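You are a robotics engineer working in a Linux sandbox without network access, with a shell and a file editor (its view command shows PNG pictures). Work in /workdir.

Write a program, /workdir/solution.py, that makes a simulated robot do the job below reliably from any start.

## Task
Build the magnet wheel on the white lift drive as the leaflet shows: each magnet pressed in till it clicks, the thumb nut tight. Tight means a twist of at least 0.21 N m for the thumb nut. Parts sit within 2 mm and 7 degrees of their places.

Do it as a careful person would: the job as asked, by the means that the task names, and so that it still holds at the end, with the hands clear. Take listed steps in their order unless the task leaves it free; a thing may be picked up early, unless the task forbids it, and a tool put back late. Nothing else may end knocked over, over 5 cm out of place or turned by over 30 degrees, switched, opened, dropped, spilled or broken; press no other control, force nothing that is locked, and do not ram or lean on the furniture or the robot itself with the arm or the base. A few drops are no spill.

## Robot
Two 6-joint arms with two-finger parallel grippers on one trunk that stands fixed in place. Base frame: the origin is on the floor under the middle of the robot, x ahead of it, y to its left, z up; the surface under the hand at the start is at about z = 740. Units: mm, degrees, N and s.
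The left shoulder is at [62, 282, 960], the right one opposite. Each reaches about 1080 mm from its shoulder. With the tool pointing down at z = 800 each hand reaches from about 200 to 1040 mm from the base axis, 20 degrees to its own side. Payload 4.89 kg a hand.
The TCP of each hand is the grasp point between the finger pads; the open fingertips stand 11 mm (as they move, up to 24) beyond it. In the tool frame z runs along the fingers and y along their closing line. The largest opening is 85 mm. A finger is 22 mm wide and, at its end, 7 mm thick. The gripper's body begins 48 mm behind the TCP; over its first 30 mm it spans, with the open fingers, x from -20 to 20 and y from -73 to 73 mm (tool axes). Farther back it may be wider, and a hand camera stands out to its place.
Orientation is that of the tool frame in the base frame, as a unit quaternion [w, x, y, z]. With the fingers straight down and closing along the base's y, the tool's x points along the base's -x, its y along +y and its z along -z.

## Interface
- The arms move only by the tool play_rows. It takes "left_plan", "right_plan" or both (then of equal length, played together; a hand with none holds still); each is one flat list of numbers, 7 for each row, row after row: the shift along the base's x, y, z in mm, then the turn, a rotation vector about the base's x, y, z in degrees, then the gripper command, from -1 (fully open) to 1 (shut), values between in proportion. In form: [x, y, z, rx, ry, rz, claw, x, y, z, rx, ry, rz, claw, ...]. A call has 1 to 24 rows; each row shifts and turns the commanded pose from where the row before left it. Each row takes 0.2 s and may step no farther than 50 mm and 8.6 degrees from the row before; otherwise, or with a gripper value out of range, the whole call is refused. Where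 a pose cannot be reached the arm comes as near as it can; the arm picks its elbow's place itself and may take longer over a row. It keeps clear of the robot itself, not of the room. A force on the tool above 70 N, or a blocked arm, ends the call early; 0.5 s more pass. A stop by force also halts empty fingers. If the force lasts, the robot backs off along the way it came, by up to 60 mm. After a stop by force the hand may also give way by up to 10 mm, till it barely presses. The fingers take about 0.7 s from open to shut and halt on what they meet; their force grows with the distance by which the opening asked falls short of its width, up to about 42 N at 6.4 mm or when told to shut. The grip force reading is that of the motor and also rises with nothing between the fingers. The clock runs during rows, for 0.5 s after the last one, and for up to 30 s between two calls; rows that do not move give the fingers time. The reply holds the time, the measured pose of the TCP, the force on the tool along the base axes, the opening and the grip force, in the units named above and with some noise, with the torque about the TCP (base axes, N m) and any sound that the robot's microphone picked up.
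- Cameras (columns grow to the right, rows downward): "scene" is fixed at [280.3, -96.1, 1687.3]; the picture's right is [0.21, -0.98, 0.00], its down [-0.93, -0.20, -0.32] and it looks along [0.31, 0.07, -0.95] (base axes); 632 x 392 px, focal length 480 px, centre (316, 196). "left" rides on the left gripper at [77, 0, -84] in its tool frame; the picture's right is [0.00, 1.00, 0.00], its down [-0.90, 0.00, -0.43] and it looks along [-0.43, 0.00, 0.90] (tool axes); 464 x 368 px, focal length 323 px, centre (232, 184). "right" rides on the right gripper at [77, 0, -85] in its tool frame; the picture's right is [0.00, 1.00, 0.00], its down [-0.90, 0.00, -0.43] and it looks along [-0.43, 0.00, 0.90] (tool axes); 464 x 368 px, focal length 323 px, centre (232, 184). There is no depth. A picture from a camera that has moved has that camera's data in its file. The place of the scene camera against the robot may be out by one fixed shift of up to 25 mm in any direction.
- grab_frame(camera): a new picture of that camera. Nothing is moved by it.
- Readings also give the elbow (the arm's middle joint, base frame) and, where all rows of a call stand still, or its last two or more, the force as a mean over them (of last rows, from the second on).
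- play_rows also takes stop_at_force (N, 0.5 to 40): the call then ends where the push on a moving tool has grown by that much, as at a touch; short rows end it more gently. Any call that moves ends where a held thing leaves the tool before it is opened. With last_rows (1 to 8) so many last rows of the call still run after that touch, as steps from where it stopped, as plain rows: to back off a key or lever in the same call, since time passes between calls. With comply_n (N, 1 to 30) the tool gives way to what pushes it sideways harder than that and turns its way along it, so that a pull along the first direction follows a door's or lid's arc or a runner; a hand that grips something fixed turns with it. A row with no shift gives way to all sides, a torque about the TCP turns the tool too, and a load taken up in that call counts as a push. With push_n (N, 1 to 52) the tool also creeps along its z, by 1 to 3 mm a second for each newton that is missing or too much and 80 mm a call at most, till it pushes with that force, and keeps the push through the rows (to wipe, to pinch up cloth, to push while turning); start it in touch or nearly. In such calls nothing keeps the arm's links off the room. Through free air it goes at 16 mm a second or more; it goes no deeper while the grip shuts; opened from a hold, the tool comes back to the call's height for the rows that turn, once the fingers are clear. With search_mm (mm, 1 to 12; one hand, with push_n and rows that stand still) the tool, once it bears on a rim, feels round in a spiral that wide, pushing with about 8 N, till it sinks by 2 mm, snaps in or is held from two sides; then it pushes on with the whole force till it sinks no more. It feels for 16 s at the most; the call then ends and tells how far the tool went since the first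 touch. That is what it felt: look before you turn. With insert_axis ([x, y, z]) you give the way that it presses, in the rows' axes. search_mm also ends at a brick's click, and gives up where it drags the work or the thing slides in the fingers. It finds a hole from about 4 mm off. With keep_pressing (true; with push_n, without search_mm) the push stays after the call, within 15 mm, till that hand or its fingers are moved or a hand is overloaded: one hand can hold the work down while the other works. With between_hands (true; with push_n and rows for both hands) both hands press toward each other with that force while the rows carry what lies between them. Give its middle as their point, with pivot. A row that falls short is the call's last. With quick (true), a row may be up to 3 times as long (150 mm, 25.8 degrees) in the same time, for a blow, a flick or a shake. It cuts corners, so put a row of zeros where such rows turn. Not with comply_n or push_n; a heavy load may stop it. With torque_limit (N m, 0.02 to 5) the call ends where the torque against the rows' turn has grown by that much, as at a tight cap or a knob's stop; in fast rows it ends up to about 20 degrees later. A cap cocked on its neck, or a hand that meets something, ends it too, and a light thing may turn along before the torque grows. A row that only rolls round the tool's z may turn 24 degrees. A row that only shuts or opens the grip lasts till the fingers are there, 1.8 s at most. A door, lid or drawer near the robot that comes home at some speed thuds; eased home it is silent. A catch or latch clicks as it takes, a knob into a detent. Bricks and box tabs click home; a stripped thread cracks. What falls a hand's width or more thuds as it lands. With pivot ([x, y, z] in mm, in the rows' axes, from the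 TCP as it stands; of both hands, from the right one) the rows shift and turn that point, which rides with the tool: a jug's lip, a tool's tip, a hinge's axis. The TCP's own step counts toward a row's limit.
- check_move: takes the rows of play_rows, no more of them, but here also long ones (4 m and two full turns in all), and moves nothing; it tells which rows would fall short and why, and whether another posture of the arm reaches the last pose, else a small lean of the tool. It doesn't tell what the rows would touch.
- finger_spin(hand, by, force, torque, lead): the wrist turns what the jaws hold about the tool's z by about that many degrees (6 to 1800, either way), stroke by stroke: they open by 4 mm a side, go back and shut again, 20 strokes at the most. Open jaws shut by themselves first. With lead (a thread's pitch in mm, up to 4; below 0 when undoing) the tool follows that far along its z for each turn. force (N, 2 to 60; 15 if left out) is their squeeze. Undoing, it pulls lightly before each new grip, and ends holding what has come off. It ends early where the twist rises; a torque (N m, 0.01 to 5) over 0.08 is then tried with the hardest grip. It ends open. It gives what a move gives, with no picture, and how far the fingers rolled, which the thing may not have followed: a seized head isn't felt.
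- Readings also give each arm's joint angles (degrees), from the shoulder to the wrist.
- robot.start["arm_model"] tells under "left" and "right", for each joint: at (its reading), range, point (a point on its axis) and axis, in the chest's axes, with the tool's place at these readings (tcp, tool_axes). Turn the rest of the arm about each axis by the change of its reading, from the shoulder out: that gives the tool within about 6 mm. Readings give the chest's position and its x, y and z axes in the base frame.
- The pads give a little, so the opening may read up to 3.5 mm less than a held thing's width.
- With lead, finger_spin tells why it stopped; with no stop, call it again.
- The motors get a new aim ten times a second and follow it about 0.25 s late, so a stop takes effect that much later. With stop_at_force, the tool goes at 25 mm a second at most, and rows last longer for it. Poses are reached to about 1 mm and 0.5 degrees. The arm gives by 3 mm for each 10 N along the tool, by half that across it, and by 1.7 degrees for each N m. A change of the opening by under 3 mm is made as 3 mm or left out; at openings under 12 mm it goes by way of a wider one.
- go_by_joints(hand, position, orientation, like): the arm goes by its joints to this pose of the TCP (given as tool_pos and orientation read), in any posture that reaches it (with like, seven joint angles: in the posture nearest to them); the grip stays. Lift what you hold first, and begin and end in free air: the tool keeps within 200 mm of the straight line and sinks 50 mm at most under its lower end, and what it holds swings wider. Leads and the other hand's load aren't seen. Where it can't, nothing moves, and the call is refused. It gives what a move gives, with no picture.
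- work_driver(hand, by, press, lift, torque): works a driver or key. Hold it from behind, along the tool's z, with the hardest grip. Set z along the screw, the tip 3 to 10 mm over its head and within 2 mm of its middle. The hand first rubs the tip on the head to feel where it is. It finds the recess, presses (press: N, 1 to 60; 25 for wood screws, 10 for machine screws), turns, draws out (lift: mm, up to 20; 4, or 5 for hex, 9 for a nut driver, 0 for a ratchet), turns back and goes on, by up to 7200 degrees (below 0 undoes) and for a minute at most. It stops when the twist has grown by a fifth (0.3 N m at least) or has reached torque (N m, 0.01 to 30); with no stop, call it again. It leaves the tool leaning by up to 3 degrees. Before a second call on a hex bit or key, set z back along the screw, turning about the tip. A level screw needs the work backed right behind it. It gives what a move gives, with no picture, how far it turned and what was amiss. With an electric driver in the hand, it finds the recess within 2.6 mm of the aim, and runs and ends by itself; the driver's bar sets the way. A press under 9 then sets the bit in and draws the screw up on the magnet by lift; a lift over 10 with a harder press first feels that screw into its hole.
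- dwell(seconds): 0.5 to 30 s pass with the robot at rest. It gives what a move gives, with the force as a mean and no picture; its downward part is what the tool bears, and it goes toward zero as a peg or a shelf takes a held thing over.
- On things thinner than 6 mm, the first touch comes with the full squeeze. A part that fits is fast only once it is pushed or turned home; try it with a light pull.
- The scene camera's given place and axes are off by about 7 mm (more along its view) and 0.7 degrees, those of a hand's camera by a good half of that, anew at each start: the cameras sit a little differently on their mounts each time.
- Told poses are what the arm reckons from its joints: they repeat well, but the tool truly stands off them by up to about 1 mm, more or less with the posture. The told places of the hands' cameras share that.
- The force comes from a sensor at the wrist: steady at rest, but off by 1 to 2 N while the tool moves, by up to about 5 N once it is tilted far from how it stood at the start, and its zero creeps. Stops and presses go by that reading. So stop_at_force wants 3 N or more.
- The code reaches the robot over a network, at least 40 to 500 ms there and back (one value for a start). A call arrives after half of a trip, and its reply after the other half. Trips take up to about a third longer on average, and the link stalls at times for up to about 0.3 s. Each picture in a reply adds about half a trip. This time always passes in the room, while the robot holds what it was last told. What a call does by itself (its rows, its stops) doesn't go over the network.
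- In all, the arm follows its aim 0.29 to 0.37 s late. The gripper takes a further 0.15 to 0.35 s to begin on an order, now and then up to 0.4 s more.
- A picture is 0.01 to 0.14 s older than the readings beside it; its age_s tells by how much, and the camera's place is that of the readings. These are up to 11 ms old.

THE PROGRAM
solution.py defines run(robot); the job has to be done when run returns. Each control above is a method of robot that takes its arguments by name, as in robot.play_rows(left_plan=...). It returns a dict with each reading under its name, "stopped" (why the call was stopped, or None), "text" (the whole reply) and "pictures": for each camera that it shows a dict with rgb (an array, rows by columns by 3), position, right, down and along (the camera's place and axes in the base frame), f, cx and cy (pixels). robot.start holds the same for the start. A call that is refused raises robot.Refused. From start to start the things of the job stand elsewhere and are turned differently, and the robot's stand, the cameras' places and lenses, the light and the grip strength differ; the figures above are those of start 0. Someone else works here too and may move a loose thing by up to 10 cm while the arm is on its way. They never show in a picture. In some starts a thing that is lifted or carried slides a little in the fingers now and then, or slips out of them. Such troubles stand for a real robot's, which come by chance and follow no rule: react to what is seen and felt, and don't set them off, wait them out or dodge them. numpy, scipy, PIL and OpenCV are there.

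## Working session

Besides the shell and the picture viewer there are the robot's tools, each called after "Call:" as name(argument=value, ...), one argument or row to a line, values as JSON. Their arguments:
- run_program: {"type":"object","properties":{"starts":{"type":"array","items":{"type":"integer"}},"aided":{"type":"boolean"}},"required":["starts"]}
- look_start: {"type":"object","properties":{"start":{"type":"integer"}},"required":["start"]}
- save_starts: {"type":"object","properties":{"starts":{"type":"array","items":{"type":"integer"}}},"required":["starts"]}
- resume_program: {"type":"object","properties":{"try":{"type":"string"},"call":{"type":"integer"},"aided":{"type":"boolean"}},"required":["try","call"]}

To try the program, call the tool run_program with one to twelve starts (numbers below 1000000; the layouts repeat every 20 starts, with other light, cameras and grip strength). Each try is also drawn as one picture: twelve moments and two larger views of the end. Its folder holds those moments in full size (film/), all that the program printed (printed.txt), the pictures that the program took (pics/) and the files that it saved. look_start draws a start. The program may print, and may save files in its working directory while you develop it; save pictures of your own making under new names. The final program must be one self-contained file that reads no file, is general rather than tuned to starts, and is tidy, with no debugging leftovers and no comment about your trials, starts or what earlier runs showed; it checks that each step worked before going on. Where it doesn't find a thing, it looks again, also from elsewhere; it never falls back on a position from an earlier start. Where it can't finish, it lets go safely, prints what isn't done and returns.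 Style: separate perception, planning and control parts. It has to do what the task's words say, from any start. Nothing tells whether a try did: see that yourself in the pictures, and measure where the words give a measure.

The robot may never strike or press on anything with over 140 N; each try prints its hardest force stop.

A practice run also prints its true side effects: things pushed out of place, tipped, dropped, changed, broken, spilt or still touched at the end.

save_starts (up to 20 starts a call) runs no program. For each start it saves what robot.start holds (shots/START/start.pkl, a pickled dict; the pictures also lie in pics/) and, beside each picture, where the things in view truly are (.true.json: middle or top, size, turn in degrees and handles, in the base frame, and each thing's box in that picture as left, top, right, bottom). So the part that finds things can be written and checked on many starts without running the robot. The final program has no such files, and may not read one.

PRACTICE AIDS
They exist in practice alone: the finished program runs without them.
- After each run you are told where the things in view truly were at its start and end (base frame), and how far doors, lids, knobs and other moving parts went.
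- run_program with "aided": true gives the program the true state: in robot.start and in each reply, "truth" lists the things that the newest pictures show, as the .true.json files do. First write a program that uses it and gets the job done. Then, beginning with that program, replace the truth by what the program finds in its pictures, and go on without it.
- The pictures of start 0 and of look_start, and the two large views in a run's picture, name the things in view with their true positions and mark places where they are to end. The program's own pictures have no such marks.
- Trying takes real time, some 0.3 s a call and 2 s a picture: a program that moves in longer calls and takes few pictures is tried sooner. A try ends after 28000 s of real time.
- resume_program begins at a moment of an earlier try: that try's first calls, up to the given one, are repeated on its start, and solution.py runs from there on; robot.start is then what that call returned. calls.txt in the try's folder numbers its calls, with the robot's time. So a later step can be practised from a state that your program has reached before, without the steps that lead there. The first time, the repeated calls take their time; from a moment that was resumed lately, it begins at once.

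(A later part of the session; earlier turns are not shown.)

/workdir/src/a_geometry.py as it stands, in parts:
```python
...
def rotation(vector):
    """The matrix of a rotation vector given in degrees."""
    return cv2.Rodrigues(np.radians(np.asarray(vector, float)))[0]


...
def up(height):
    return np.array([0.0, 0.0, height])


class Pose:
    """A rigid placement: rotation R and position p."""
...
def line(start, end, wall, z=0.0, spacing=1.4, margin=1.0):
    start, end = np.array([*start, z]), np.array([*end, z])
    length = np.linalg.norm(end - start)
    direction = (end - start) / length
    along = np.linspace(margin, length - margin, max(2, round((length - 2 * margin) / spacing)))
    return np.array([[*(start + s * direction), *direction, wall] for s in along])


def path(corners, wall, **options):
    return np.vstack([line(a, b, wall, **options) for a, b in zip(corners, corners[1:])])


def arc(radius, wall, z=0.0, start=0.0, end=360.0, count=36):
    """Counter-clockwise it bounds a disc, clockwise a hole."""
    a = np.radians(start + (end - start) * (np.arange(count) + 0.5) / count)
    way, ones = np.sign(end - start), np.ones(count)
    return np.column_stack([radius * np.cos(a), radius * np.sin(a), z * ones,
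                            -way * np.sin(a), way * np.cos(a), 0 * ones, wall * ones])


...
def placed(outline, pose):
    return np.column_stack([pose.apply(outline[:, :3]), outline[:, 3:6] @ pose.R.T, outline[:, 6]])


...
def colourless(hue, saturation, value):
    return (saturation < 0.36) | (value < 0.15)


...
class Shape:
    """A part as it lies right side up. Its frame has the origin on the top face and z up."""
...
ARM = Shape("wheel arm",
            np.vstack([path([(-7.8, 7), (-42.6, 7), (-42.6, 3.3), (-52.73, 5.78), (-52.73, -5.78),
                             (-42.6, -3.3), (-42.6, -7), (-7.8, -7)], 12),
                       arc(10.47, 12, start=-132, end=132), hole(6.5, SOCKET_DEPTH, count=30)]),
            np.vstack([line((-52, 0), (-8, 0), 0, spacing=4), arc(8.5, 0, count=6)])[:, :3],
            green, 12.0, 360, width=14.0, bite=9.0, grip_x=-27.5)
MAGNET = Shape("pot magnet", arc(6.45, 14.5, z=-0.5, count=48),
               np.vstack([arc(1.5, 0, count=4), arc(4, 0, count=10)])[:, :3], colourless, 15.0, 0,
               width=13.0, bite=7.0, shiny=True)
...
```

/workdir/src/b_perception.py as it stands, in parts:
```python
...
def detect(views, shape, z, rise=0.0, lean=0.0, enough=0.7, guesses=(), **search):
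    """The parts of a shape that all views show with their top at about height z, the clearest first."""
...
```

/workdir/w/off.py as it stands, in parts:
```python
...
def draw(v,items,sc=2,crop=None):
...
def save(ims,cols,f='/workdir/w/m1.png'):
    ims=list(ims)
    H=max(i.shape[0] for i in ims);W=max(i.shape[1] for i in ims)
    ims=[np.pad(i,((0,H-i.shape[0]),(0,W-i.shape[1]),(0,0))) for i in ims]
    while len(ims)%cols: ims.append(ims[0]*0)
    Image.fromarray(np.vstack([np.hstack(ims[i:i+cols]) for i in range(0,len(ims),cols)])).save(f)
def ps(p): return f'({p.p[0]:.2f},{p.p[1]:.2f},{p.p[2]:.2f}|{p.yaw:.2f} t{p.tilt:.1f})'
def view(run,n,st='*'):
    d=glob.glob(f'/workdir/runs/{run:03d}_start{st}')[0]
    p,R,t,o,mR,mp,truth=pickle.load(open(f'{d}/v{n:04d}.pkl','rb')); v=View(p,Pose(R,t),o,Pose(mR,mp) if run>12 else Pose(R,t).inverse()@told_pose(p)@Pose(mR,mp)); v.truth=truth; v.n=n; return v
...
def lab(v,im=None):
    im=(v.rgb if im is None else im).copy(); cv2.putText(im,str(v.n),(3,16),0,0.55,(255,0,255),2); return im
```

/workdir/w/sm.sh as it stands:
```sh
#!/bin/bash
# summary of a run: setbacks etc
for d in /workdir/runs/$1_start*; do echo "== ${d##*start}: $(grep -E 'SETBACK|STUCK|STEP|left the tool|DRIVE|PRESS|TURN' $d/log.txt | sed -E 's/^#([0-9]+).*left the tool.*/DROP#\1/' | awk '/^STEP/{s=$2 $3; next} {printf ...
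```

Call:
run_program(
  starts=[23,24,25,26,27,28,29,30],
)

```text
start 23: the program ran to its end; ended at 741 s after 262 calls; force stops 0; side effects: none; picture: runs/018_start23/film.png
truly, at the start (base frame, mm): lift drive middle [631.0, 67.0, 772.0], turned -98.0 degrees; wheel hub middle [708.0, -131.0, 751.0], turned -82.0 degrees; wheel arm middle [593.0, 362.0, 750.0], turned -86.0 degrees; wheel arm middle [593.0, 258.0, 750.0], turned 84.0 degrees; wheel arm middle [655.0, 362.0, 750.0], turned -96.0 degrees; wheel arm middle [655.0, 258.0, 750.0], turned 95.0 degrees; wheel arm middle [717.0, 362.0, 750.0], turned -82.0 degrees; wheel arm middle [717.0, 258.0, 750.0], turned 88.0 degrees; clamp disc middle [700.0, -207.0, 749.0], turned -96.0 degrees; pot magnet middle [593.0, -138.0, 751.0], turned 84.0 degrees; pot magnet middle [587.0, -188.0, 751.0], turned 84.0 degrees; pot magnet middle [582.0, -238.0, 751.0], turned 84.0 degrees; pot magnet middle [638.0, -144.0, 751.0], turned 84.0 degrees; pot magnet middle [633.0, -193.0, 751.0], turned 84.0 degrees; pot magnet middle [627.0, -243.0, 751.0], turned 84.0 degrees; thumb nut middle [692.0, -274.0, 751.0], turned 84.0 degrees
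truly, at the end (base frame, mm): lift drive middle [630.0, 66.0, 772.0], turned -98.0 degrees; wheel hub middle [636.0, 65.0, 778.0], turned -100.0 degrees; wheel arm middle [681.0, 82.0, 780.0], turned 20.0 degrees; wheel arm middle [673.0, 35.0, 780.0], turned -39.0 degrees; wheel arm middle [591.0, 49.0, 780.0], turned -160.0 degrees; wheel arm middle [628.0, 19.0, 780.0], turned -99.0 degrees; wheel arm middle [600.0, 96.0, 780.0], turned 140.0 degrees; wheel arm middle [645.0, 112.0, 780.0], turned 78.0 degrees; clamp disc middle [636.0, 66.0, 791.0], turned -97.0 degrees; pot magnet middle [689.0, 22.0, 787.0], turned 44.0 degrees; pot magnet middle [701.0, 89.0, 787.0], turned 103.0 degrees; pot magnet middle [584.0, 109.0, 787.0], turned -136.0 degrees; pot magnet middle [571.0, 42.0, 787.0], turned -77.0 degrees; pot magnet middle [649.0, 133.0, 787.0], turned 163.0 degrees; pot magnet middle [625.0, -2.0, 787.0], turned -15.0 degrees; thumb nut middle [636.0, 65.0, 803.0], turned 66.0 degrees
The magnet wheel is built and its nut is tight.

start 24: the program ran to its end; ended at 754 s after 265 calls; force stops 0; side effects: none; picture: runs/018_start24/film.png
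truly, at the start (base frame, mm): lift drive middle [657.0, 76.0, 772.0], turned -101.0 degrees; wheel hub middle [704.0, -103.0, 751.0], turned -76.0 degrees; wheel arm middle [593.0, 362.0, 750.0], turned -86.0 degrees; wheel arm middle [593.0, 258.0, 750.0], turned 84.0 degrees; wheel arm middle [655.0, 362.0, 750.0], turned -96.0 degrees; wheel arm middle [655.0, 258.0, 750.0], turned 95.0 degrees; wheel arm middle [717.0, 362.0, 750.0], turned -82.0 degrees; wheel arm middle [717.0, 258.0, 750.0], turned 88.0 degrees; clamp disc middle [704.0, -179.0, 749.0], turned -90.0 degrees; pot magnet middle [590.0, -123.0, 751.0], turned 90.0 degrees; pot magnet middle [590.0, -173.0, 751.0], turned 90.0 degrees; pot magnet middle [590.0, -223.0, 751.0], turned 90.0 degrees; pot magnet middle [636.0, -123.0, 751.0], turned 90.0 degrees; pot magnet middle [636.0, -173.0, 751.0], turned 90.0 degrees; pot magnet middle [636.0, -223.0, 751.0], turned 90.0 degrees; thumb nut middle [704.0, -247.0, 751.0], turned 90.0 degrees
truly, at the end (base frame, mm): lift drive middle [656.0, 77.0, 772.0], turned -101.0 degrees; wheel hub middle [662.0, 75.0, 778.0], turned -103.0 degrees; wheel arm middle [629.0, 108.0, 780.0], turned 135.0 degrees; wheel arm middle [652.0, 30.0, 780.0], turned -102.0 degrees; wheel arm middle [673.0, 122.0, 780.0], turned 76.0 degrees; wheel arm middle [707.0, 89.0, 780.0], turned 17.0 degrees; wheel arm middle [617.0, 62.0, 780.0], turned -164.0 degrees; wheel arm middle [697.0, 43.0, 780.0], turned -42.0 degrees; clamp disc middle [663.0, 76.0, 791.0], turned -90.0 degrees; pot magnet middle [728.0, 95.0, 787.0], turned 107.0 degrees; pot magnet middle [678.0, 142.0, 787.0], turned 167.0 degrees; pot magnet middle [614.0, 123.0, 787.0], turned -135.0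 degrees; pot magnet middle [596.0, 56.0, 787.0], turned -74.0 degrees; pot magnet middle [648.0, 9.0, 787.0], turned -13.0 degrees; pot magnet middle [713.0, 29.0, 787.0], turned 47.0 degrees; thumb nut middle [662.0, 75.0, 803.0], turned 64.0 degrees
Setback: the wheel arm isn't where it was.
The magnet wheel is built and its nut is tight.

start 25: the program ran to its end; ended at 665 s after 250 calls; force stops 0; side effects: none; picture: runs/018_start25/film.png
truly, at the start (base frame, mm): lift drive middle [576.0, 12.0, 772.0], turned -93.0 degrees; wheel hub middle [655.0, -155.0, 751.0], turned -76.0 degrees; wheel arm middle [549.0, 312.0, 750.0], turned -86.0 degrees; wheel arm middle [549.0, 208.0, 750.0], turned 84.0 degrees; wheel arm middle [611.0, 313.0, 750.0], turned -96.0 degrees; wheel arm middle [611.0, 208.0, 750.0], turned 95.0 degrees; wheel arm middle [673.0, 313.0, 750.0], turned -82.0 degrees; wheel arm middle [673.0, 209.0, 750.0], turned 88.0 degrees; clamp disc middle [655.0, -231.0, 749.0], turned -90.0 degrees; pot magnet middle [541.0, -175.0, 751.0], turned 90.0 degrees; pot magnet middle [541.0, -225.0, 751.0], turned 90.0 degrees; pot magnet middle [541.0, -275.0, 751.0], turned 90.0 degrees; pot magnet middle [587.0, -175.0, 751.0], turned 90.0 degrees; pot magnet middle [587.0, -225.0, 751.0], turned 90.0 degrees; pot magnet middle [587.0, -275.0, 751.0], turned 90.0 degrees; thumb nut middle [655.0, -299.0, 751.0], turned 90.0 degrees
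truly, at the end (base frame, mm): lift drive middle [574.0, 13.0, 772.0], turned -93.0 degrees; wheel hub middle [580.0, 13.0, 778.0], turned -93.0 degrees; wheel arm middle [540.0, 39.0, 780.0], turned 147.0 degrees; wheel arm middle [578.0, -35.0, 780.0], turned -94.0 degrees; wheel arm middle [583.0, 60.0, 780.0], turned 87.0 degrees; wheel arm middle [620.0, -13.0, 780.0], turned -33.0 degrees; wheel arm middle [623.0, 34.0, 780.0], turned 27.0 degrees; wheel arm middle [539.0, -9.0, 780.0], turned -153.0 degrees; clamp disc middle [580.0, 12.0, 791.0], turned -97.0 degrees; pot magnet middle [584.0, 81.0, 787.0], turned 177.0 degrees; pot magnet middle [520.0, -18.0, 787.0], turned 116.0 degrees; pot magnet middle [523.0, 50.0, 787.0], turned -123.0 degrees; pot magnet middle [642.0, 44.0, 787.0], turned 117.0 degrees; pot magnet middle [638.0, -24.0, 787.0], turned 57.0 degrees; pot magnet middle [576.0, -56.0, 787.0], turned -3.0 degrees; thumb nut middle [580.0, 13.0, 803.0], turned 80.0 degrees
The magnet wheel is built and its nut is tight.

start 26: the program ran to its end; ended at 717 s after 297 calls; force stops 0; side effects: none; picture: runs/018_start26/film.png
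truly, at the start (base frame, mm): lift drive middle [640.0, 47.0, 772.0], turned -91.0 degrees; wheel hub middle [642.0, -161.0, 751.0], turned -66.0 degrees; wheel arm middle [543.0, 312.0, 750.0], turned -86.0 degrees; wheel arm middle [543.0, 208.0, 750.0], turned 84.0 degrees; wheel arm middle [605.0, 312.0, 750.0], turned -96.0 degrees; wheel arm middle [605.0, 208.0, 750.0], turned 95.0 degrees; wheel arm middle [667.0, 312.0, 750.0], turned -82.0 degrees; wheel arm middle [667.0, 208.0, 750.0], turned 88.0 degrees; clamp disc middle [656.0, -236.0, 749.0], turned -80.0 degrees; pot magnet middle [534.0, -201.0, 751.0], turned 100.0 degrees; pot magnet middle [542.0, -250.0, 751.0], turned 100.0 degrees; pot magnet middle [551.0, -299.0, 751.0], turned 100.0 degrees; pot magnet middle [579.0, -193.0, 751.0], turned 100.0 degrees; pot magnet middle [588.0, -242.0, 751.0], turned 100.0 degrees; pot magnet middle [596.0, -291.0, 751.0], turned 100.0 degrees; thumb nut middle [668.0, -303.0, 751.0], turned 100.0 degrees
truly, at the end (base frame, mm): lift drive middle [640.0, 47.0, 772.0], turned -91.0 degrees; wheel hub middle [646.0, 47.0, 778.0], turned -91.0 degrees; wheel arm middle [604.0, 24.0, 780.0], turned -152.0 degrees; wheel arm middle [686.0, 22.0, 780.0], turned -33.0 degrees; wheel arm middle [606.0, 71.0, 780.0], turned 148.0 degrees; wheel arm middle [645.0, -1.0, 780.0], turned -91.0 degrees; wheel arm middle [687.0, 69.0, 780.0], turned 29.0 degrees; wheel arm middle [647.0, 94.0, 780.0], turned 88.0 degrees; clamp disc middle [646.0, 47.0, 791.0], turned -79.0 degrees; pot magnet middle [585.0, 14.0, 787.0], turned 127.0 degrees; pot magnet middle [588.0, 82.0, 787.0], turned -112.0 degrees; pot magnet middle [645.0, -22.0, 787.0], turned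 8.0 degrees; pot magnet middle [647.0, 115.0, 787.0], turned -171.0 degrees; pot magnet middle [705.0, 79.0, 787.0], turned 129.0 degrees; pot magnet middle [703.0, 10.0, 787.0], turned 68.0 degrees; thumb nut middle [646.0, 47.0, 803.0], turned 71.0 degrees
Setback: the clamp disc doesn't sit in its place.
Setback: the clamp disc doesn't sit in its place.
The magnet wheel is built and its nut is tight.

start 27: the program ran to its end; ended at 664 s after 243 calls; force stops 0; side effects: none; picture: runs/018_start27/film.png
truly, at the start (base frame, mm): lift drive middle [582.0, 8.0, 772.0], turned -97.0 degrees; wheel hub middle [642.0, -165.0, 751.0], turned -66.0 degrees; wheel arm middle [543.0, 312.0, 750.0], turned -86.0 degrees; wheel arm middle [543.0, 208.0, 750.0], turned 84.0 degrees; wheel arm middle [605.0, 312.0, 750.0], turned -96.0 degrees; wheel arm middle [605.0, 208.0, 750.0], turned 95.0 degrees; wheel arm middle [667.0, 312.0, 750.0], turned -82.0 degrees; wheel arm middle [667.0, 208.0, 750.0], turned 88.0 degrees; clamp disc middle [655.0, -240.0, 749.0], turned -80.0 degrees; pot magnet middle [533.0, -204.0, 751.0], turned 100.0 degrees; pot magnet middle [541.0, -253.0, 751.0], turned 100.0 degrees; pot magnet middle [549.0, -302.0, 751.0], turned 100.0 degrees; pot magnet middle [578.0, -196.0, 751.0], turned 100.0 degrees; pot magnet middle [586.0, -245.0, 751.0], turned 100.0 degrees; pot magnet middle [595.0, -295.0, 751.0], turned 100.0 degrees; thumb nut middle [666.0, -307.0, 751.0], turned 100.0 degrees
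truly, at the end (base frame, mm): lift drive middle [582.0, 8.0, 772.0], turned -98.0 degrees; wheel hub middle [588.0, 7.0, 778.0], turned -98.0 degrees; wheel arm middle [544.0, -10.0, 780.0], turned -158.0 degrees; wheel arm middle [631.0, 26.0, 780.0], turned 23.0 degrees; wheel arm middle [551.0, 37.0, 780.0], turned 141.0 degrees; wheel arm middle [581.0, -40.0, 780.0], turned -98.0 degrees; wheel arm middle [625.0, -22.0, 780.0], turned -38.0 degrees; wheel arm middle [594.0, 54.0, 780.0], turned 82.0 degrees; clamp disc middle [588.0, 7.0, 791.0], turned -81.0 degrees; pot magnet middle [651.0, 34.0, 787.0], turned 123.0 degrees; pot magnet middle [525.0, -18.0, 787.0], turned 121.0 degrees; pot magnet middle [597.0, 75.0, 787.0], turned -178.0 degrees; pot magnet middle [534.0, 50.0, 787.0], turned -118.0 degrees; pot magnet middle [642.0, -35.0, 787.0], turned 62.0 degrees; pot magnet middle [578.0, -61.0, 787.0], turned 2.0 degrees; thumb nut middle [588.0, 7.0, 803.0], turned 61.0 degrees
The magnet wheel is built and its nut is tight.

start 28: the program ran to its end; ended at 806 s after 271 calls; force stops 0; side effects: none; picture: runs/018_start28/film.png
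truly, at the start (base frame, mm): lift drive middle [635.0, 26.0, 772.0], turned -95.0 degrees; wheel hub middle [660.0, -186.0, 751.0], turned -80.0 degrees; wheel arm middle [551.0, 318.0, 750.0], turned -89.0 degrees; wheel arm middle [546.0, 214.0, 750.0], turned 81.0 degrees; wheel arm middle [613.0, 315.0, 750.0], turned -99.0 degrees; wheel arm middle [608.0, 211.0, 750.0], turned 92.0 degrees; wheel arm middle [675.0, 312.0, 750.0], turned -85.0 degrees; wheel arm middle [669.0, 208.0, 750.0], turned 85.0 degrees; clamp disc middle [655.0, -262.0, 749.0], turned -94.0 degrees; pot magnet middle [545.0, -198.0, 751.0], turned 86.0 degrees; pot magnet middle [541.0, -248.0, 751.0], turned 86.0 degrees; pot magnet middle [538.0, -297.0, 751.0], turned 86.0 degrees; pot magnet middle [591.0, -201.0, 751.0], turned 86.0 degrees; pot magnet middle [587.0, -251.0, 751.0], turned 86.0 degrees; pot magnet middle [583.0, -301.0, 751.0], turned 86.0 degrees; thumb nut middle [649.0, -330.0, 751.0], turned 86.0 degrees
truly, at the end (base frame, mm): lift drive middle [634.0, 26.0, 772.0], turned -95.0 degrees; wheel hub middle [640.0, 26.0, 778.0], turned -97.0 degrees; wheel arm middle [647.0, 73.0, 780.0], turned 82.0 degrees; wheel arm middle [635.0, -21.0, 780.0], turned -97.0 degrees; wheel arm middle [597.0, 8.0, 780.0], turned -157.0 degrees; wheel arm middle [679.0, -3.0, 780.0], turned -37.0 degrees; wheel arm middle [603.0, 55.0, 780.0], turned 142.0 degrees; wheel arm middle [684.0, 44.0, 780.0], turned 23.0 degrees; clamp disc middle [641.0, 26.0, 791.0], turned -95.0 degrees; pot magnet middle [587.0, 68.0, 787.0], turned -133.0 degrees; pot magnet middle [650.0, 93.0, 787.0], turned 167.0 degrees; pot magnet middle [578.0, -1.0, 787.0], turned 107.0 degrees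; pot magnet middle [695.0, -16.0, 787.0], turned 48.0 degrees; pot magnet middle [703.0, 52.0, 787.0], turned 109.0 degrees; pot magnet middle [632.0, -42.0, 787.0], turned -11.0 degrees; thumb nut middle [640.0, 26.0, 803.0], turned 64.0 degrees
Setback: the fingers missed the wheel arm.
The magnet wheel is built and its nut is tight.

start 29: the program ran to its end; ended at 693 s after 236 calls; force stops 0; side effects: none; picture: runs/018_start29/film.png
truly, at the start (base frame, mm): lift drive middle [573.0, 25.0, 772.0], turned -12.0 degrees; wheel hub middle [646.0, -156.0, 751.0], turned -65.0 degrees; wheel arm middle [543.0, 312.0, 750.0], turned -86.0 degrees; wheel arm middle [543.0, 208.0, 750.0], turned 84.0 degrees; wheel arm middle [605.0, 312.0, 750.0], turned -96.0 degrees; wheel arm middle [605.0, 208.0, 750.0], turned 95.0 degrees; wheel arm middle [667.0, 312.0, 750.0], turned -82.0 degrees; wheel arm middle [667.0, 208.0, 750.0], turned 88.0 degrees; clamp disc middle [660.0, -230.0, 749.0], turned -79.0 degrees; pot magnet middle [538.0, -197.0, 751.0], turned 101.0 degrees; pot magnet middle [547.0, -246.0, 751.0], turned 101.0 degrees; pot magnet middle [557.0, -295.0, 751.0], turned 101.0 degrees; pot magnet middle [583.0, -188.0, 751.0], turned 101.0 degrees; pot magnet middle [592.0, -237.0, 751.0], turned 101.0 degrees; pot magnet middle [602.0, -287.0, 751.0], turned 101.0 degrees; thumb nut middle [673.0, -297.0, 751.0], turned 101.0 degrees
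truly, at the end (base frame, mm): lift drive middle [573.0, 25.0, 772.0], turned -13.0 degrees; wheel hub middle [574.0, 31.0, 778.0], turned -72.0 degrees; wheel arm middle [588.0, -14.0, 780.0], turned -72.0 degrees; wheel arm middle [620.0, 22.0, 780.0], turned -12.0 degrees; wheel arm middle [542.0, -4.0, 780.0], turned -132.0 degrees; wheel arm middle [606.0, 66.0, 780.0], turned 48.0 degrees; wheel arm middle [528.0, 41.0, 780.0], turned 167.0 degrees; wheel arm middle [560.0, 76.0, 780.0], turned 108.0 degrees; clamp disc middle [575.0, 32.0, 791.0], turned -79.0 degrees; pot magnet middle [507.0, 46.0, 787.0], turned -91.0 degrees; pot magnet middle [595.0, -34.0, 787.0], turned 29.0 degrees; pot magnet middle [528.0, -20.0, 787.0], turned -31.0 degrees; pot magnet middle [553.0, 96.0, 787.0], turned -151.0 degrees; pot magnet middle [640.0, 17.0, 787.0], turned 89.0 degrees; pot magnet middle [620.0, 82.0, 787.0], turned 149.0 degrees; thumb nut middle [574.0, 31.0, 803.0], turned 67.0 degrees
The magnet wheel is built and its nut is tight.

start 30: the program ran to its end; ended at 762 s after 250 calls; force stops 0; side effects: none; picture: runs/018_start30/film.png
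truly, at the start (base frame, mm): lift drive middle [569.0, 35.0, 772.0], turned -99.0 degrees; wheel hub middle [656.0, -171.0, 751.0], turned -68.0 degrees; wheel arm middle [543.0, 312.0, 750.0], turned -86.0 degrees; wheel arm middle [543.0, 208.0, 750.0], turned 84.0 degrees; wheel arm middle [605.0, 312.0, 750.0], turned -96.0 degrees; wheel arm middle [605.0, 208.0, 750.0], turned 95.0 degrees; wheel arm middle [667.0, 312.0, 750.0], turned -82.0 degrees; wheel arm middle [667.0, 208.0, 750.0], turned 88.0 degrees; clamp disc middle [667.0, -246.0, 749.0], turned -82.0 degrees; pot magnet middle [546.0, -207.0, 751.0], turned 98.0 degrees; pot magnet middle [554.0, -256.0, 751.0], turned 98.0 degrees; pot magnet middle [561.0, -306.0, 751.0], turned 98.0 degrees; pot magnet middle [592.0, -200.0, 751.0], turned 98.0 degrees; pot magnet middle [599.0, -250.0, 751.0], turned 98.0 degrees; pot magnet middle [606.0, -299.0, 751.0], turned 98.0 degrees; thumb nut middle [677.0, -313.0, 751.0], turned 98.0 degrees
truly, at the end (base frame, mm): lift drive middle [569.0, 34.0, 772.0], turned -99.0 degrees; wheel hub middle [575.0, 33.0, 778.0], turned -101.0 degrees; wheel arm middle [530.0, 18.0, 780.0], turned -161.0 degrees; wheel arm middle [620.0, 49.0, 780.0], turned 19.0 degrees; wheel arm middle [539.0, 65.0, 780.0], turned 139.0 degrees; wheel arm middle [611.0, 3.0, 780.0], turned -40.0 degrees; wheel arm middle [584.0, 80.0, 780.0], turned 78.0 degrees; wheel arm middle [567.0, -13.0, 780.0], turned -99.0 degrees; clamp disc middle [575.0, 33.0, 791.0], turned -82.0 degrees; pot magnet middle [510.0, 11.0, 787.0], turned -63.0 degrees; pot magnet middle [589.0, 101.0, 787.0], turned 177.0 degrees; pot magnet middle [523.0, 79.0, 787.0], turned -123.0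 degrees; pot magnet middle [627.0, -11.0, 787.0], turned 59.0 degrees; pot magnet middle [640.0, 56.0, 787.0], turned 118.0 degrees; pot magnet middle [564.0, -34.0, 787.0], turned -1.0 degrees; thumb nut middle [575.0, 33.0, 803.0], turned 67.0 degrees
The magnet wheel is built and its nut is tight.
```

```bash
cd /workdir; w/sm.sh 018; grep -n -A60 'STEP fit_disc' runs/018_start26/log.txt | grep -E 'STEP|SITS|PECK|PRESS|held|survey|SETBACK|found|ring' | head -50 | cut -c1-200; echo; grep -B8 -A3 'SETBACK' runs/018_start28/log.txt | cut -c1-220
```

```text
== 23: 
== 24: [arm(3)] wheel arm isn't where it was; 
== 25: 
== 26: [disc]   PRESS 0.2 [ 2.   0.7 -0.2] False; [disc] clamp disc doesn't sit in its place; [disc]   PRESS 0.5 [1.3 0.2 0.1] False; [disc] clamp disc doesn't sit in its place; 
== 27: 
== 28: [arm(2)] fingers missed the wheel arm; 
== 29: 
== 30: 
322:STEP fit_disc 
325-  found clamp disc [('(655.61,-236.10,754.20|0.00 t0.0)', 0.95)] for (654.89,-236.17,754.20|0.00 t0.0)
331-  held (-0.66,-0.59,0.03|-0.00 t0.0) 0.92
332-  ring (-0.32,0.11,0.00|0.00 t0.0) 0.74
335-  PECK clamp disc (0, 0) (0.23,0.27,21.43|-0.11 t0.4) -> (0.33,0.37,0.63|-0.11 t0.4) True False
339-  SITS clamp disc (-0.12,0.35,2.09|0.00 t0.7) 0.86
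343-  PRESS 0.2 [ 2.   0.7 -0.2] False
346-  SITS clamp disc (-0.57,0.21,2.09|-0.00 t0.6) 0.82
347-SETBACK the clamp disc doesn't sit in its place
358-  survey clamp disc (645.93,46.90,796.49|-0.01 t1.6) 0.83
359-  survey clamp disc (645.84,46.88,796.58|-0.01 t1.7) 0.86
360:STEP fit_disc 
363-  found clamp disc [('(645.53,46.89,796.87|-0.01 t0.8)', 0.86)] for (645.93,46.90,796.49|-0.01 t1.6)
369-  held (0.05,0.18,-0.05|-0.01 t0.0) 0.73
370-  ring (0.29,0.09,0.00|0.00 t0.0) 0.73
373-  PECK clamp disc (0, 0) (0.16,0.45,21.72|0.11 t0.1) -> (0.16,0.25,1.62|0.11 t0.1) True False
377-  SITS clamp disc (-0.28,0.19,2.07|0.00 t0.1) 0.86
381-  PRESS 0.5 [1.3 0.2 0.1] False
384-  SITS clamp disc (-0.54,0.38,2.03|-0.00 t0.4) 0.84
385-SETBACK the clamp disc doesn't sit in its place
396-  survey clamp disc (646.17,46.73,796.47|0.00 t2.2) 0.8
397-  survey clamp disc (646.14,46.75,796.52|0.00 t2.2) 0.77
398:STEP fit_disc 
401-  found clamp disc [('(645.88,46.55,796.99|-0.00 t0.2)', 0.84)] for (646.17,46.73,796.47|0.00 t2.2)
407-  held (-0.24,0.16,-0.11|-0.02 t0.0) 0.87
408-  ring (-0.23,0.17,0.00|0.00 t0.0) 0.75
411-  PECK clamp disc (0, 0) (-0.36,-0.18,21.68|-0.02 t0.2) -> (0.14,0.12,1.08|-0.02 t0.2) True False
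415-  SITS clamp disc (0.07,-0.14,1.64|0.00 t0.5) 0.84
416-STEP fit_nut 
419-  found thumb nut [('(667.17,-303.03,758.20|9.86 t0.0)', 0.9)] for (667.26,-303.18,758.20|9.64 t0.0)
425-  held (0.23,0.27,0.03|-0.20 t0.0) 0.81
426-  ring (0.01,0.02,0.00|0.00 t0.0) 0.78
430-  PECK thumb nut (0, 0) (-0.09,-0.36,11.53|0.03 t0.2) -> (-0.09,-0.11,7.73|0.03 t0.1) True False

#90 239.7 play l n19  [668.3, 202.3, 810.7] y84.5 t0.2 F[0.1, -0.7, 0.6] M[0.1, 0.0, 0.03] w27.9 g0.1 
#91 grab left
  found wheel arm [('(671.39,229.10,755.90|85.02 t0.0)', 0.99)] for (671.32,228.88,755.90|84.56 t0.0)
#92 243.4 play l n1  [668.6, 202.1, 785.6] y85.1 t0.1 F[0.1, -0.3, 0.8] M[0.05, 0.0, 0.02] w27.9 g0.1 
#93 245.2 play l n4 {'stop_at_force': 6} [668.4, 201.9, 770.0] y85.1 t0.1 F[0.5, 0.1, 0.5] M[-0.02, 0.08, 0.03] w27.9 g0.1 
#94 247.1 play l n2  [668.4, 201.9, 770.1] y85.1 t0.1 F[0.1, -0.2, 0.7] M[0.04, 0.01, 0.01] w0.0 g21.9 
#95 249.2 play l n2  [668.4, 201.9, 770.1] y85.1 t0.1 F[0.2, 0.0, 0.8] M[0.03, 0.04, 0.01] w22.8 g0.1 
#96 250.8 play l n3  [668.5, 201.9, 804.8] y85.1 t0.1 F[0.2, -0.3, 0.0] M[0.05, 0.03, -0.01] w22.8 g0.0 
SETBACK the fingers missed the wheel arm
#97 254.9 play l n15  [572.6, 27.1, 964.4] y0.2 t0.4 F[0.5, 0.1, 0.5] M[0.0, 0.07, 0.0] w85.1 g0.1 
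#98 grab left
#99 259.3 play l n7  [628.8, 37.0, 890.0] y-39.9 t0.1 F[-0.1, -0.6, 0.2] M[0.09, -0.02, 0.0] w85.1 g0.0 
```

```bash
cd /workdir/w; cat > q2.py <<'E'
exec(open('off.py').read())
def not_coloured(h,s,v): return colourless(h,s,v)
LYING_MAGNET = Shape("lying magnet",
    np.vstack([line((-7.5, -6.5), (7.5, -6.5), 0, spacing=1), line((7.5, 6.5), (-7.5, 6.5), 0, spacing=1),
               *(placed(arc(6.4, 0, z=end, start=110, end=250, count=10), Pose(rotation((0, 90, 0)))) for end in (-7.3, 7.3))]),
    np.array([(x, y, 3.0) for x in (-4, 0, 4) for y in (-3, 0, 3)]), colourless, 6.5, 180, width=13.0)
prof=np.vstack([path([(-7.8, 7), (-42.6, 7), (-42.6, 3.3), (-52.73, 5.78)], 0), arc(10.47, 0, start=10, end=132, count=16)])
ON_SIDE=Pose(rotation((4.7,0,0)))@Pose(np.array([[0,0,1],[1,0,0],[0,1,0]]))@Pose(p=(21.1,0,6))
faces=np.vstack([prof, placed(prof,Pose(p=up(-12)))])
o=placed(faces,ON_SIDE); top=15.0-8.74
o=np.vstack([o, line((6,31.6),(-6,31.6),0,z=1.7), line((-6,-32),(6,-32),0,z=3.2)])
o[:,2]-=7
SIDE_ARM=Shape("side arm",o,line((0,-30),(0,28),0,spacing=4)[:,:3],green,15.7,360,width=63.2)
if __name__=='__main__':
  ims=[]
  for a,b in ((145,147),(149,151),(153,155),(157,159),(60,62),(64,66)):
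    vs=[view(17,a),view(17,b)]; items=[]
    for sh in (LYING_MAGNET,SIDE_ARM,ARM,MAGNET):
      for floor in (742,770):
        t=time.time()
        fits=detect(vs,sh,floor+sh.height,rise=3,lean=0 if sh is LYING_MAGNET else 4,enough=0.45)
        print(a,sh.name,floor,[(ps(f.pose),round(f.support,2)) for f in fits],round(time.time()-t,1))
        if sh in (LYING_MAGNET,SIDE_ARM): items+=[(sh.outline,f.pose) for f in fits]
    ims+=[lab(v,draw(v,items,2)) for v in vs]
  save(ims[2:8],2)
E
python3 q2.py | grep -v '\[\]' | cut -c1-330
```

```text
145 lying magnet 742 [('(499.25,-6.59,748.27|80.61 t0.0)', 0.45)] 1.6
145 lying magnet 770 [('(521.86,-13.75,774.59|107.93 t0.0)', 0.75), ('(534.12,-10.64,775.06|107.91 t0.0)', 0.49), ('(492.21,-14.91,776.79|170.52 t0.0)', 0.46)] 1.5
145 side arm 742 [('(405.98,49.21,753.57|20.09 t11.3)', 0.55)] 4.9
145 wheel arm 742 [('(417.89,22.01,751.34|-69.62 t0.8)', 0.79)] 2.7
149 lying magnet 742 [('(429.48,-334.50,746.35|90.75 t0.0)', 0.73)] 1.5
149 pot magnet 742 [('(549.90,-303.14,759.13|-0.00 t0.0)', 0.97)] 0.4
153 lying magnet 742 [('(771.21,95.07,748.11|107.02 t0.0)', 0.47)] 1.5
153 lying magnet 770 [('(552.19,4.98,776.59|6.38 t0.0)', 0.73), ('(500.43,31.60,773.28|172.98 t0.0)', 0.52), ('(498.18,14.39,776.85|173.72 t0.0)', 0.46)] 1.5
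153 side arm 742 [('(583.62,122.72,755.06|48.12 t0.9)', 0.88), ('(570.00,119.25,756.71|47.45 t10.9)', 0.51), ('(594.15,111.07,755.84|46.79 t5.3)', 0.45)] 4.8
153 wheel arm 742 [('(568.82,137.51,755.54|137.95 t10.9)', 0.59)] 2.7
157 lying magnet 742 [('(805.82,-143.03,748.44|97.78 t0.0)', 0.8), ('(632.04,-221.67,750.69|95.68 t0.0)', 0.67), ('(532.80,-204.34,745.56|17.01 t0.0)', 0.52), ('(644.21,-67.06,745.80|-2.65 t0.0)', 0.48)] 1.5
157 pot magnet 742 [('(533.49,-204.41,759.11|-0.00 t0.0)', 0.93), ('(549.83,-303.22,759.55|-0.00 t0.0)', 0.9), ('(630.08,-219.94,754.87|-0.00 t0.0)', 0.57)] 0.4
60 side arm 742 [('(606.08,312.62,756.08|0.31 t5.5)', 0.62), ('(540.27,312.58,759.35|3.61 t8.4)', 0.61), ('(416.24,308.66,754.47|28.24 t11.6)', 0.61), ('(525.09,217.52,757.46|161.01 t8.8)', 0.59), ('(594.50,315.14,754.73|164.61 t6.3)', 0.57), ('(512.77,220.70,757.90|-10.49 t4.7)', 0.49)] 5.4
60 side arm 770 [('(512.56,311.30,785.07|10.03 t2.7)', 0.55), ('(568.05,306.13,783.85|175.53 t6.3)', 0.5), ('(498.44,306.66,788.85|7.88 t10.4)', 0.46)] 2.9
60 wheel arm 742 [('(425.85,290.00,752.42|-66.36 t1.6)', 0.99), ('(544.87,291.17,756.58|-86.76 t0.9)', 0.93), ('(533.86,237.96,756.07|71.24 t0.5)', 0.91), ('(604.92,291.23,755.49|-98.10 t2.0)', 0.86), ('(508.26,199.56,755.85|-107.58 t12.4)', 0.61), ('(533.34,339.64,753.06|90.07 t11.2)', 0.57), ('(600.53,337.92,752.35|84.39 t2.4)
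60 wheel arm 770 [('(570.78,288.37,780.48|-102.70 t6.7)', 0.52), ('(515.53,287.77,783.35|-86.11 t6.6)', 0.51)] 3.1
64 lying magnet 742 [('(524.25,2.65,749.76|83.08 t0.0)', 0.51)] 1.6
64 side arm 742 [('(582.60,121.93,756.75|43.83 t4.5)', 0.7), ('(592.15,110.02,757.67|-145.19 t2.9)', 0.49)] 4.9
64 side arm 770 [('(540.90,110.81,786.52|48.11 t5.8)', 0.48)] 2.7
64 wheel arm 742 [('(416.97,21.96,751.49|-68.94 t1.0)', 0.82), ('(569.88,139.28,755.43|133.27 t8.2)', 0.59), ('(398.88,68.83,752.43|111.68 t2.0)', 0.55), ('(556.19,131.54,755.71|134.56 t2.9)', 0.49)] 2.9
```

```bash
cd /workdir; python3 - <<'E'
import json,glob
for s in range(20):
    f=glob.glob(f'shots/{s}/**/*scene*.true.json',recursive=True)
    if not f: continue
    d=json.load(open(f[0]))
    d=d if isinstance(d,list) else d.get('things',d)
    if s==0: print(sorted({t['name'] for t in d}))
    o=[]
    for t in d:
        if t['name'] not in ('wheel arm','pot magnet','wheel hub','clamp disc','thumb nut'):
            o.append(f"{t['name'][:9]} {[int(v) for v in t.get('centre',t.get('top'))]} {[int(v) for v in t['size']] if s<1 else ''} {int(t.get('yaw',0))}")
    print(s,'; '.join(o))
E
```

```text
['clamp disc', 'lift drive', 'pot magnet', 'thumb nut', 'wheel arm', 'wheel hub']
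0 lift driv [576, 21, 772] [172, 184, 65] 98
1 lift driv [696, 68, 772]  -19
2 lift driv [648, -37, 772]  -78
3 lift driv [631, 67, 772]  -98
4 lift driv [657, 76, 772]  -101
5 lift driv [576, 12, 772]  -93
6 lift driv [640, 47, 772]  -91
7 lift driv [582, 8, 772]  -97
8 lift driv [635, 26, 772]  -95
9 lift driv [573, 25, 772]  -12
10 lift driv [569, 35, 772]  -99
11 lift driv [589, 45, 772]  -89
12 lift driv [606, 80, 772]  91
13 lift driv [727, 74, 772]  -82
14 lift driv [659, 64, 772]  165
15 lift driv [607, 20, 772]  73
16 lift driv [626, 29, 772]  -93
17 lift driv [597, 19, 772]  -97
18 lift driv [557, 19, 772]  106
19 lift driv [670, -15, 772]  -92
```

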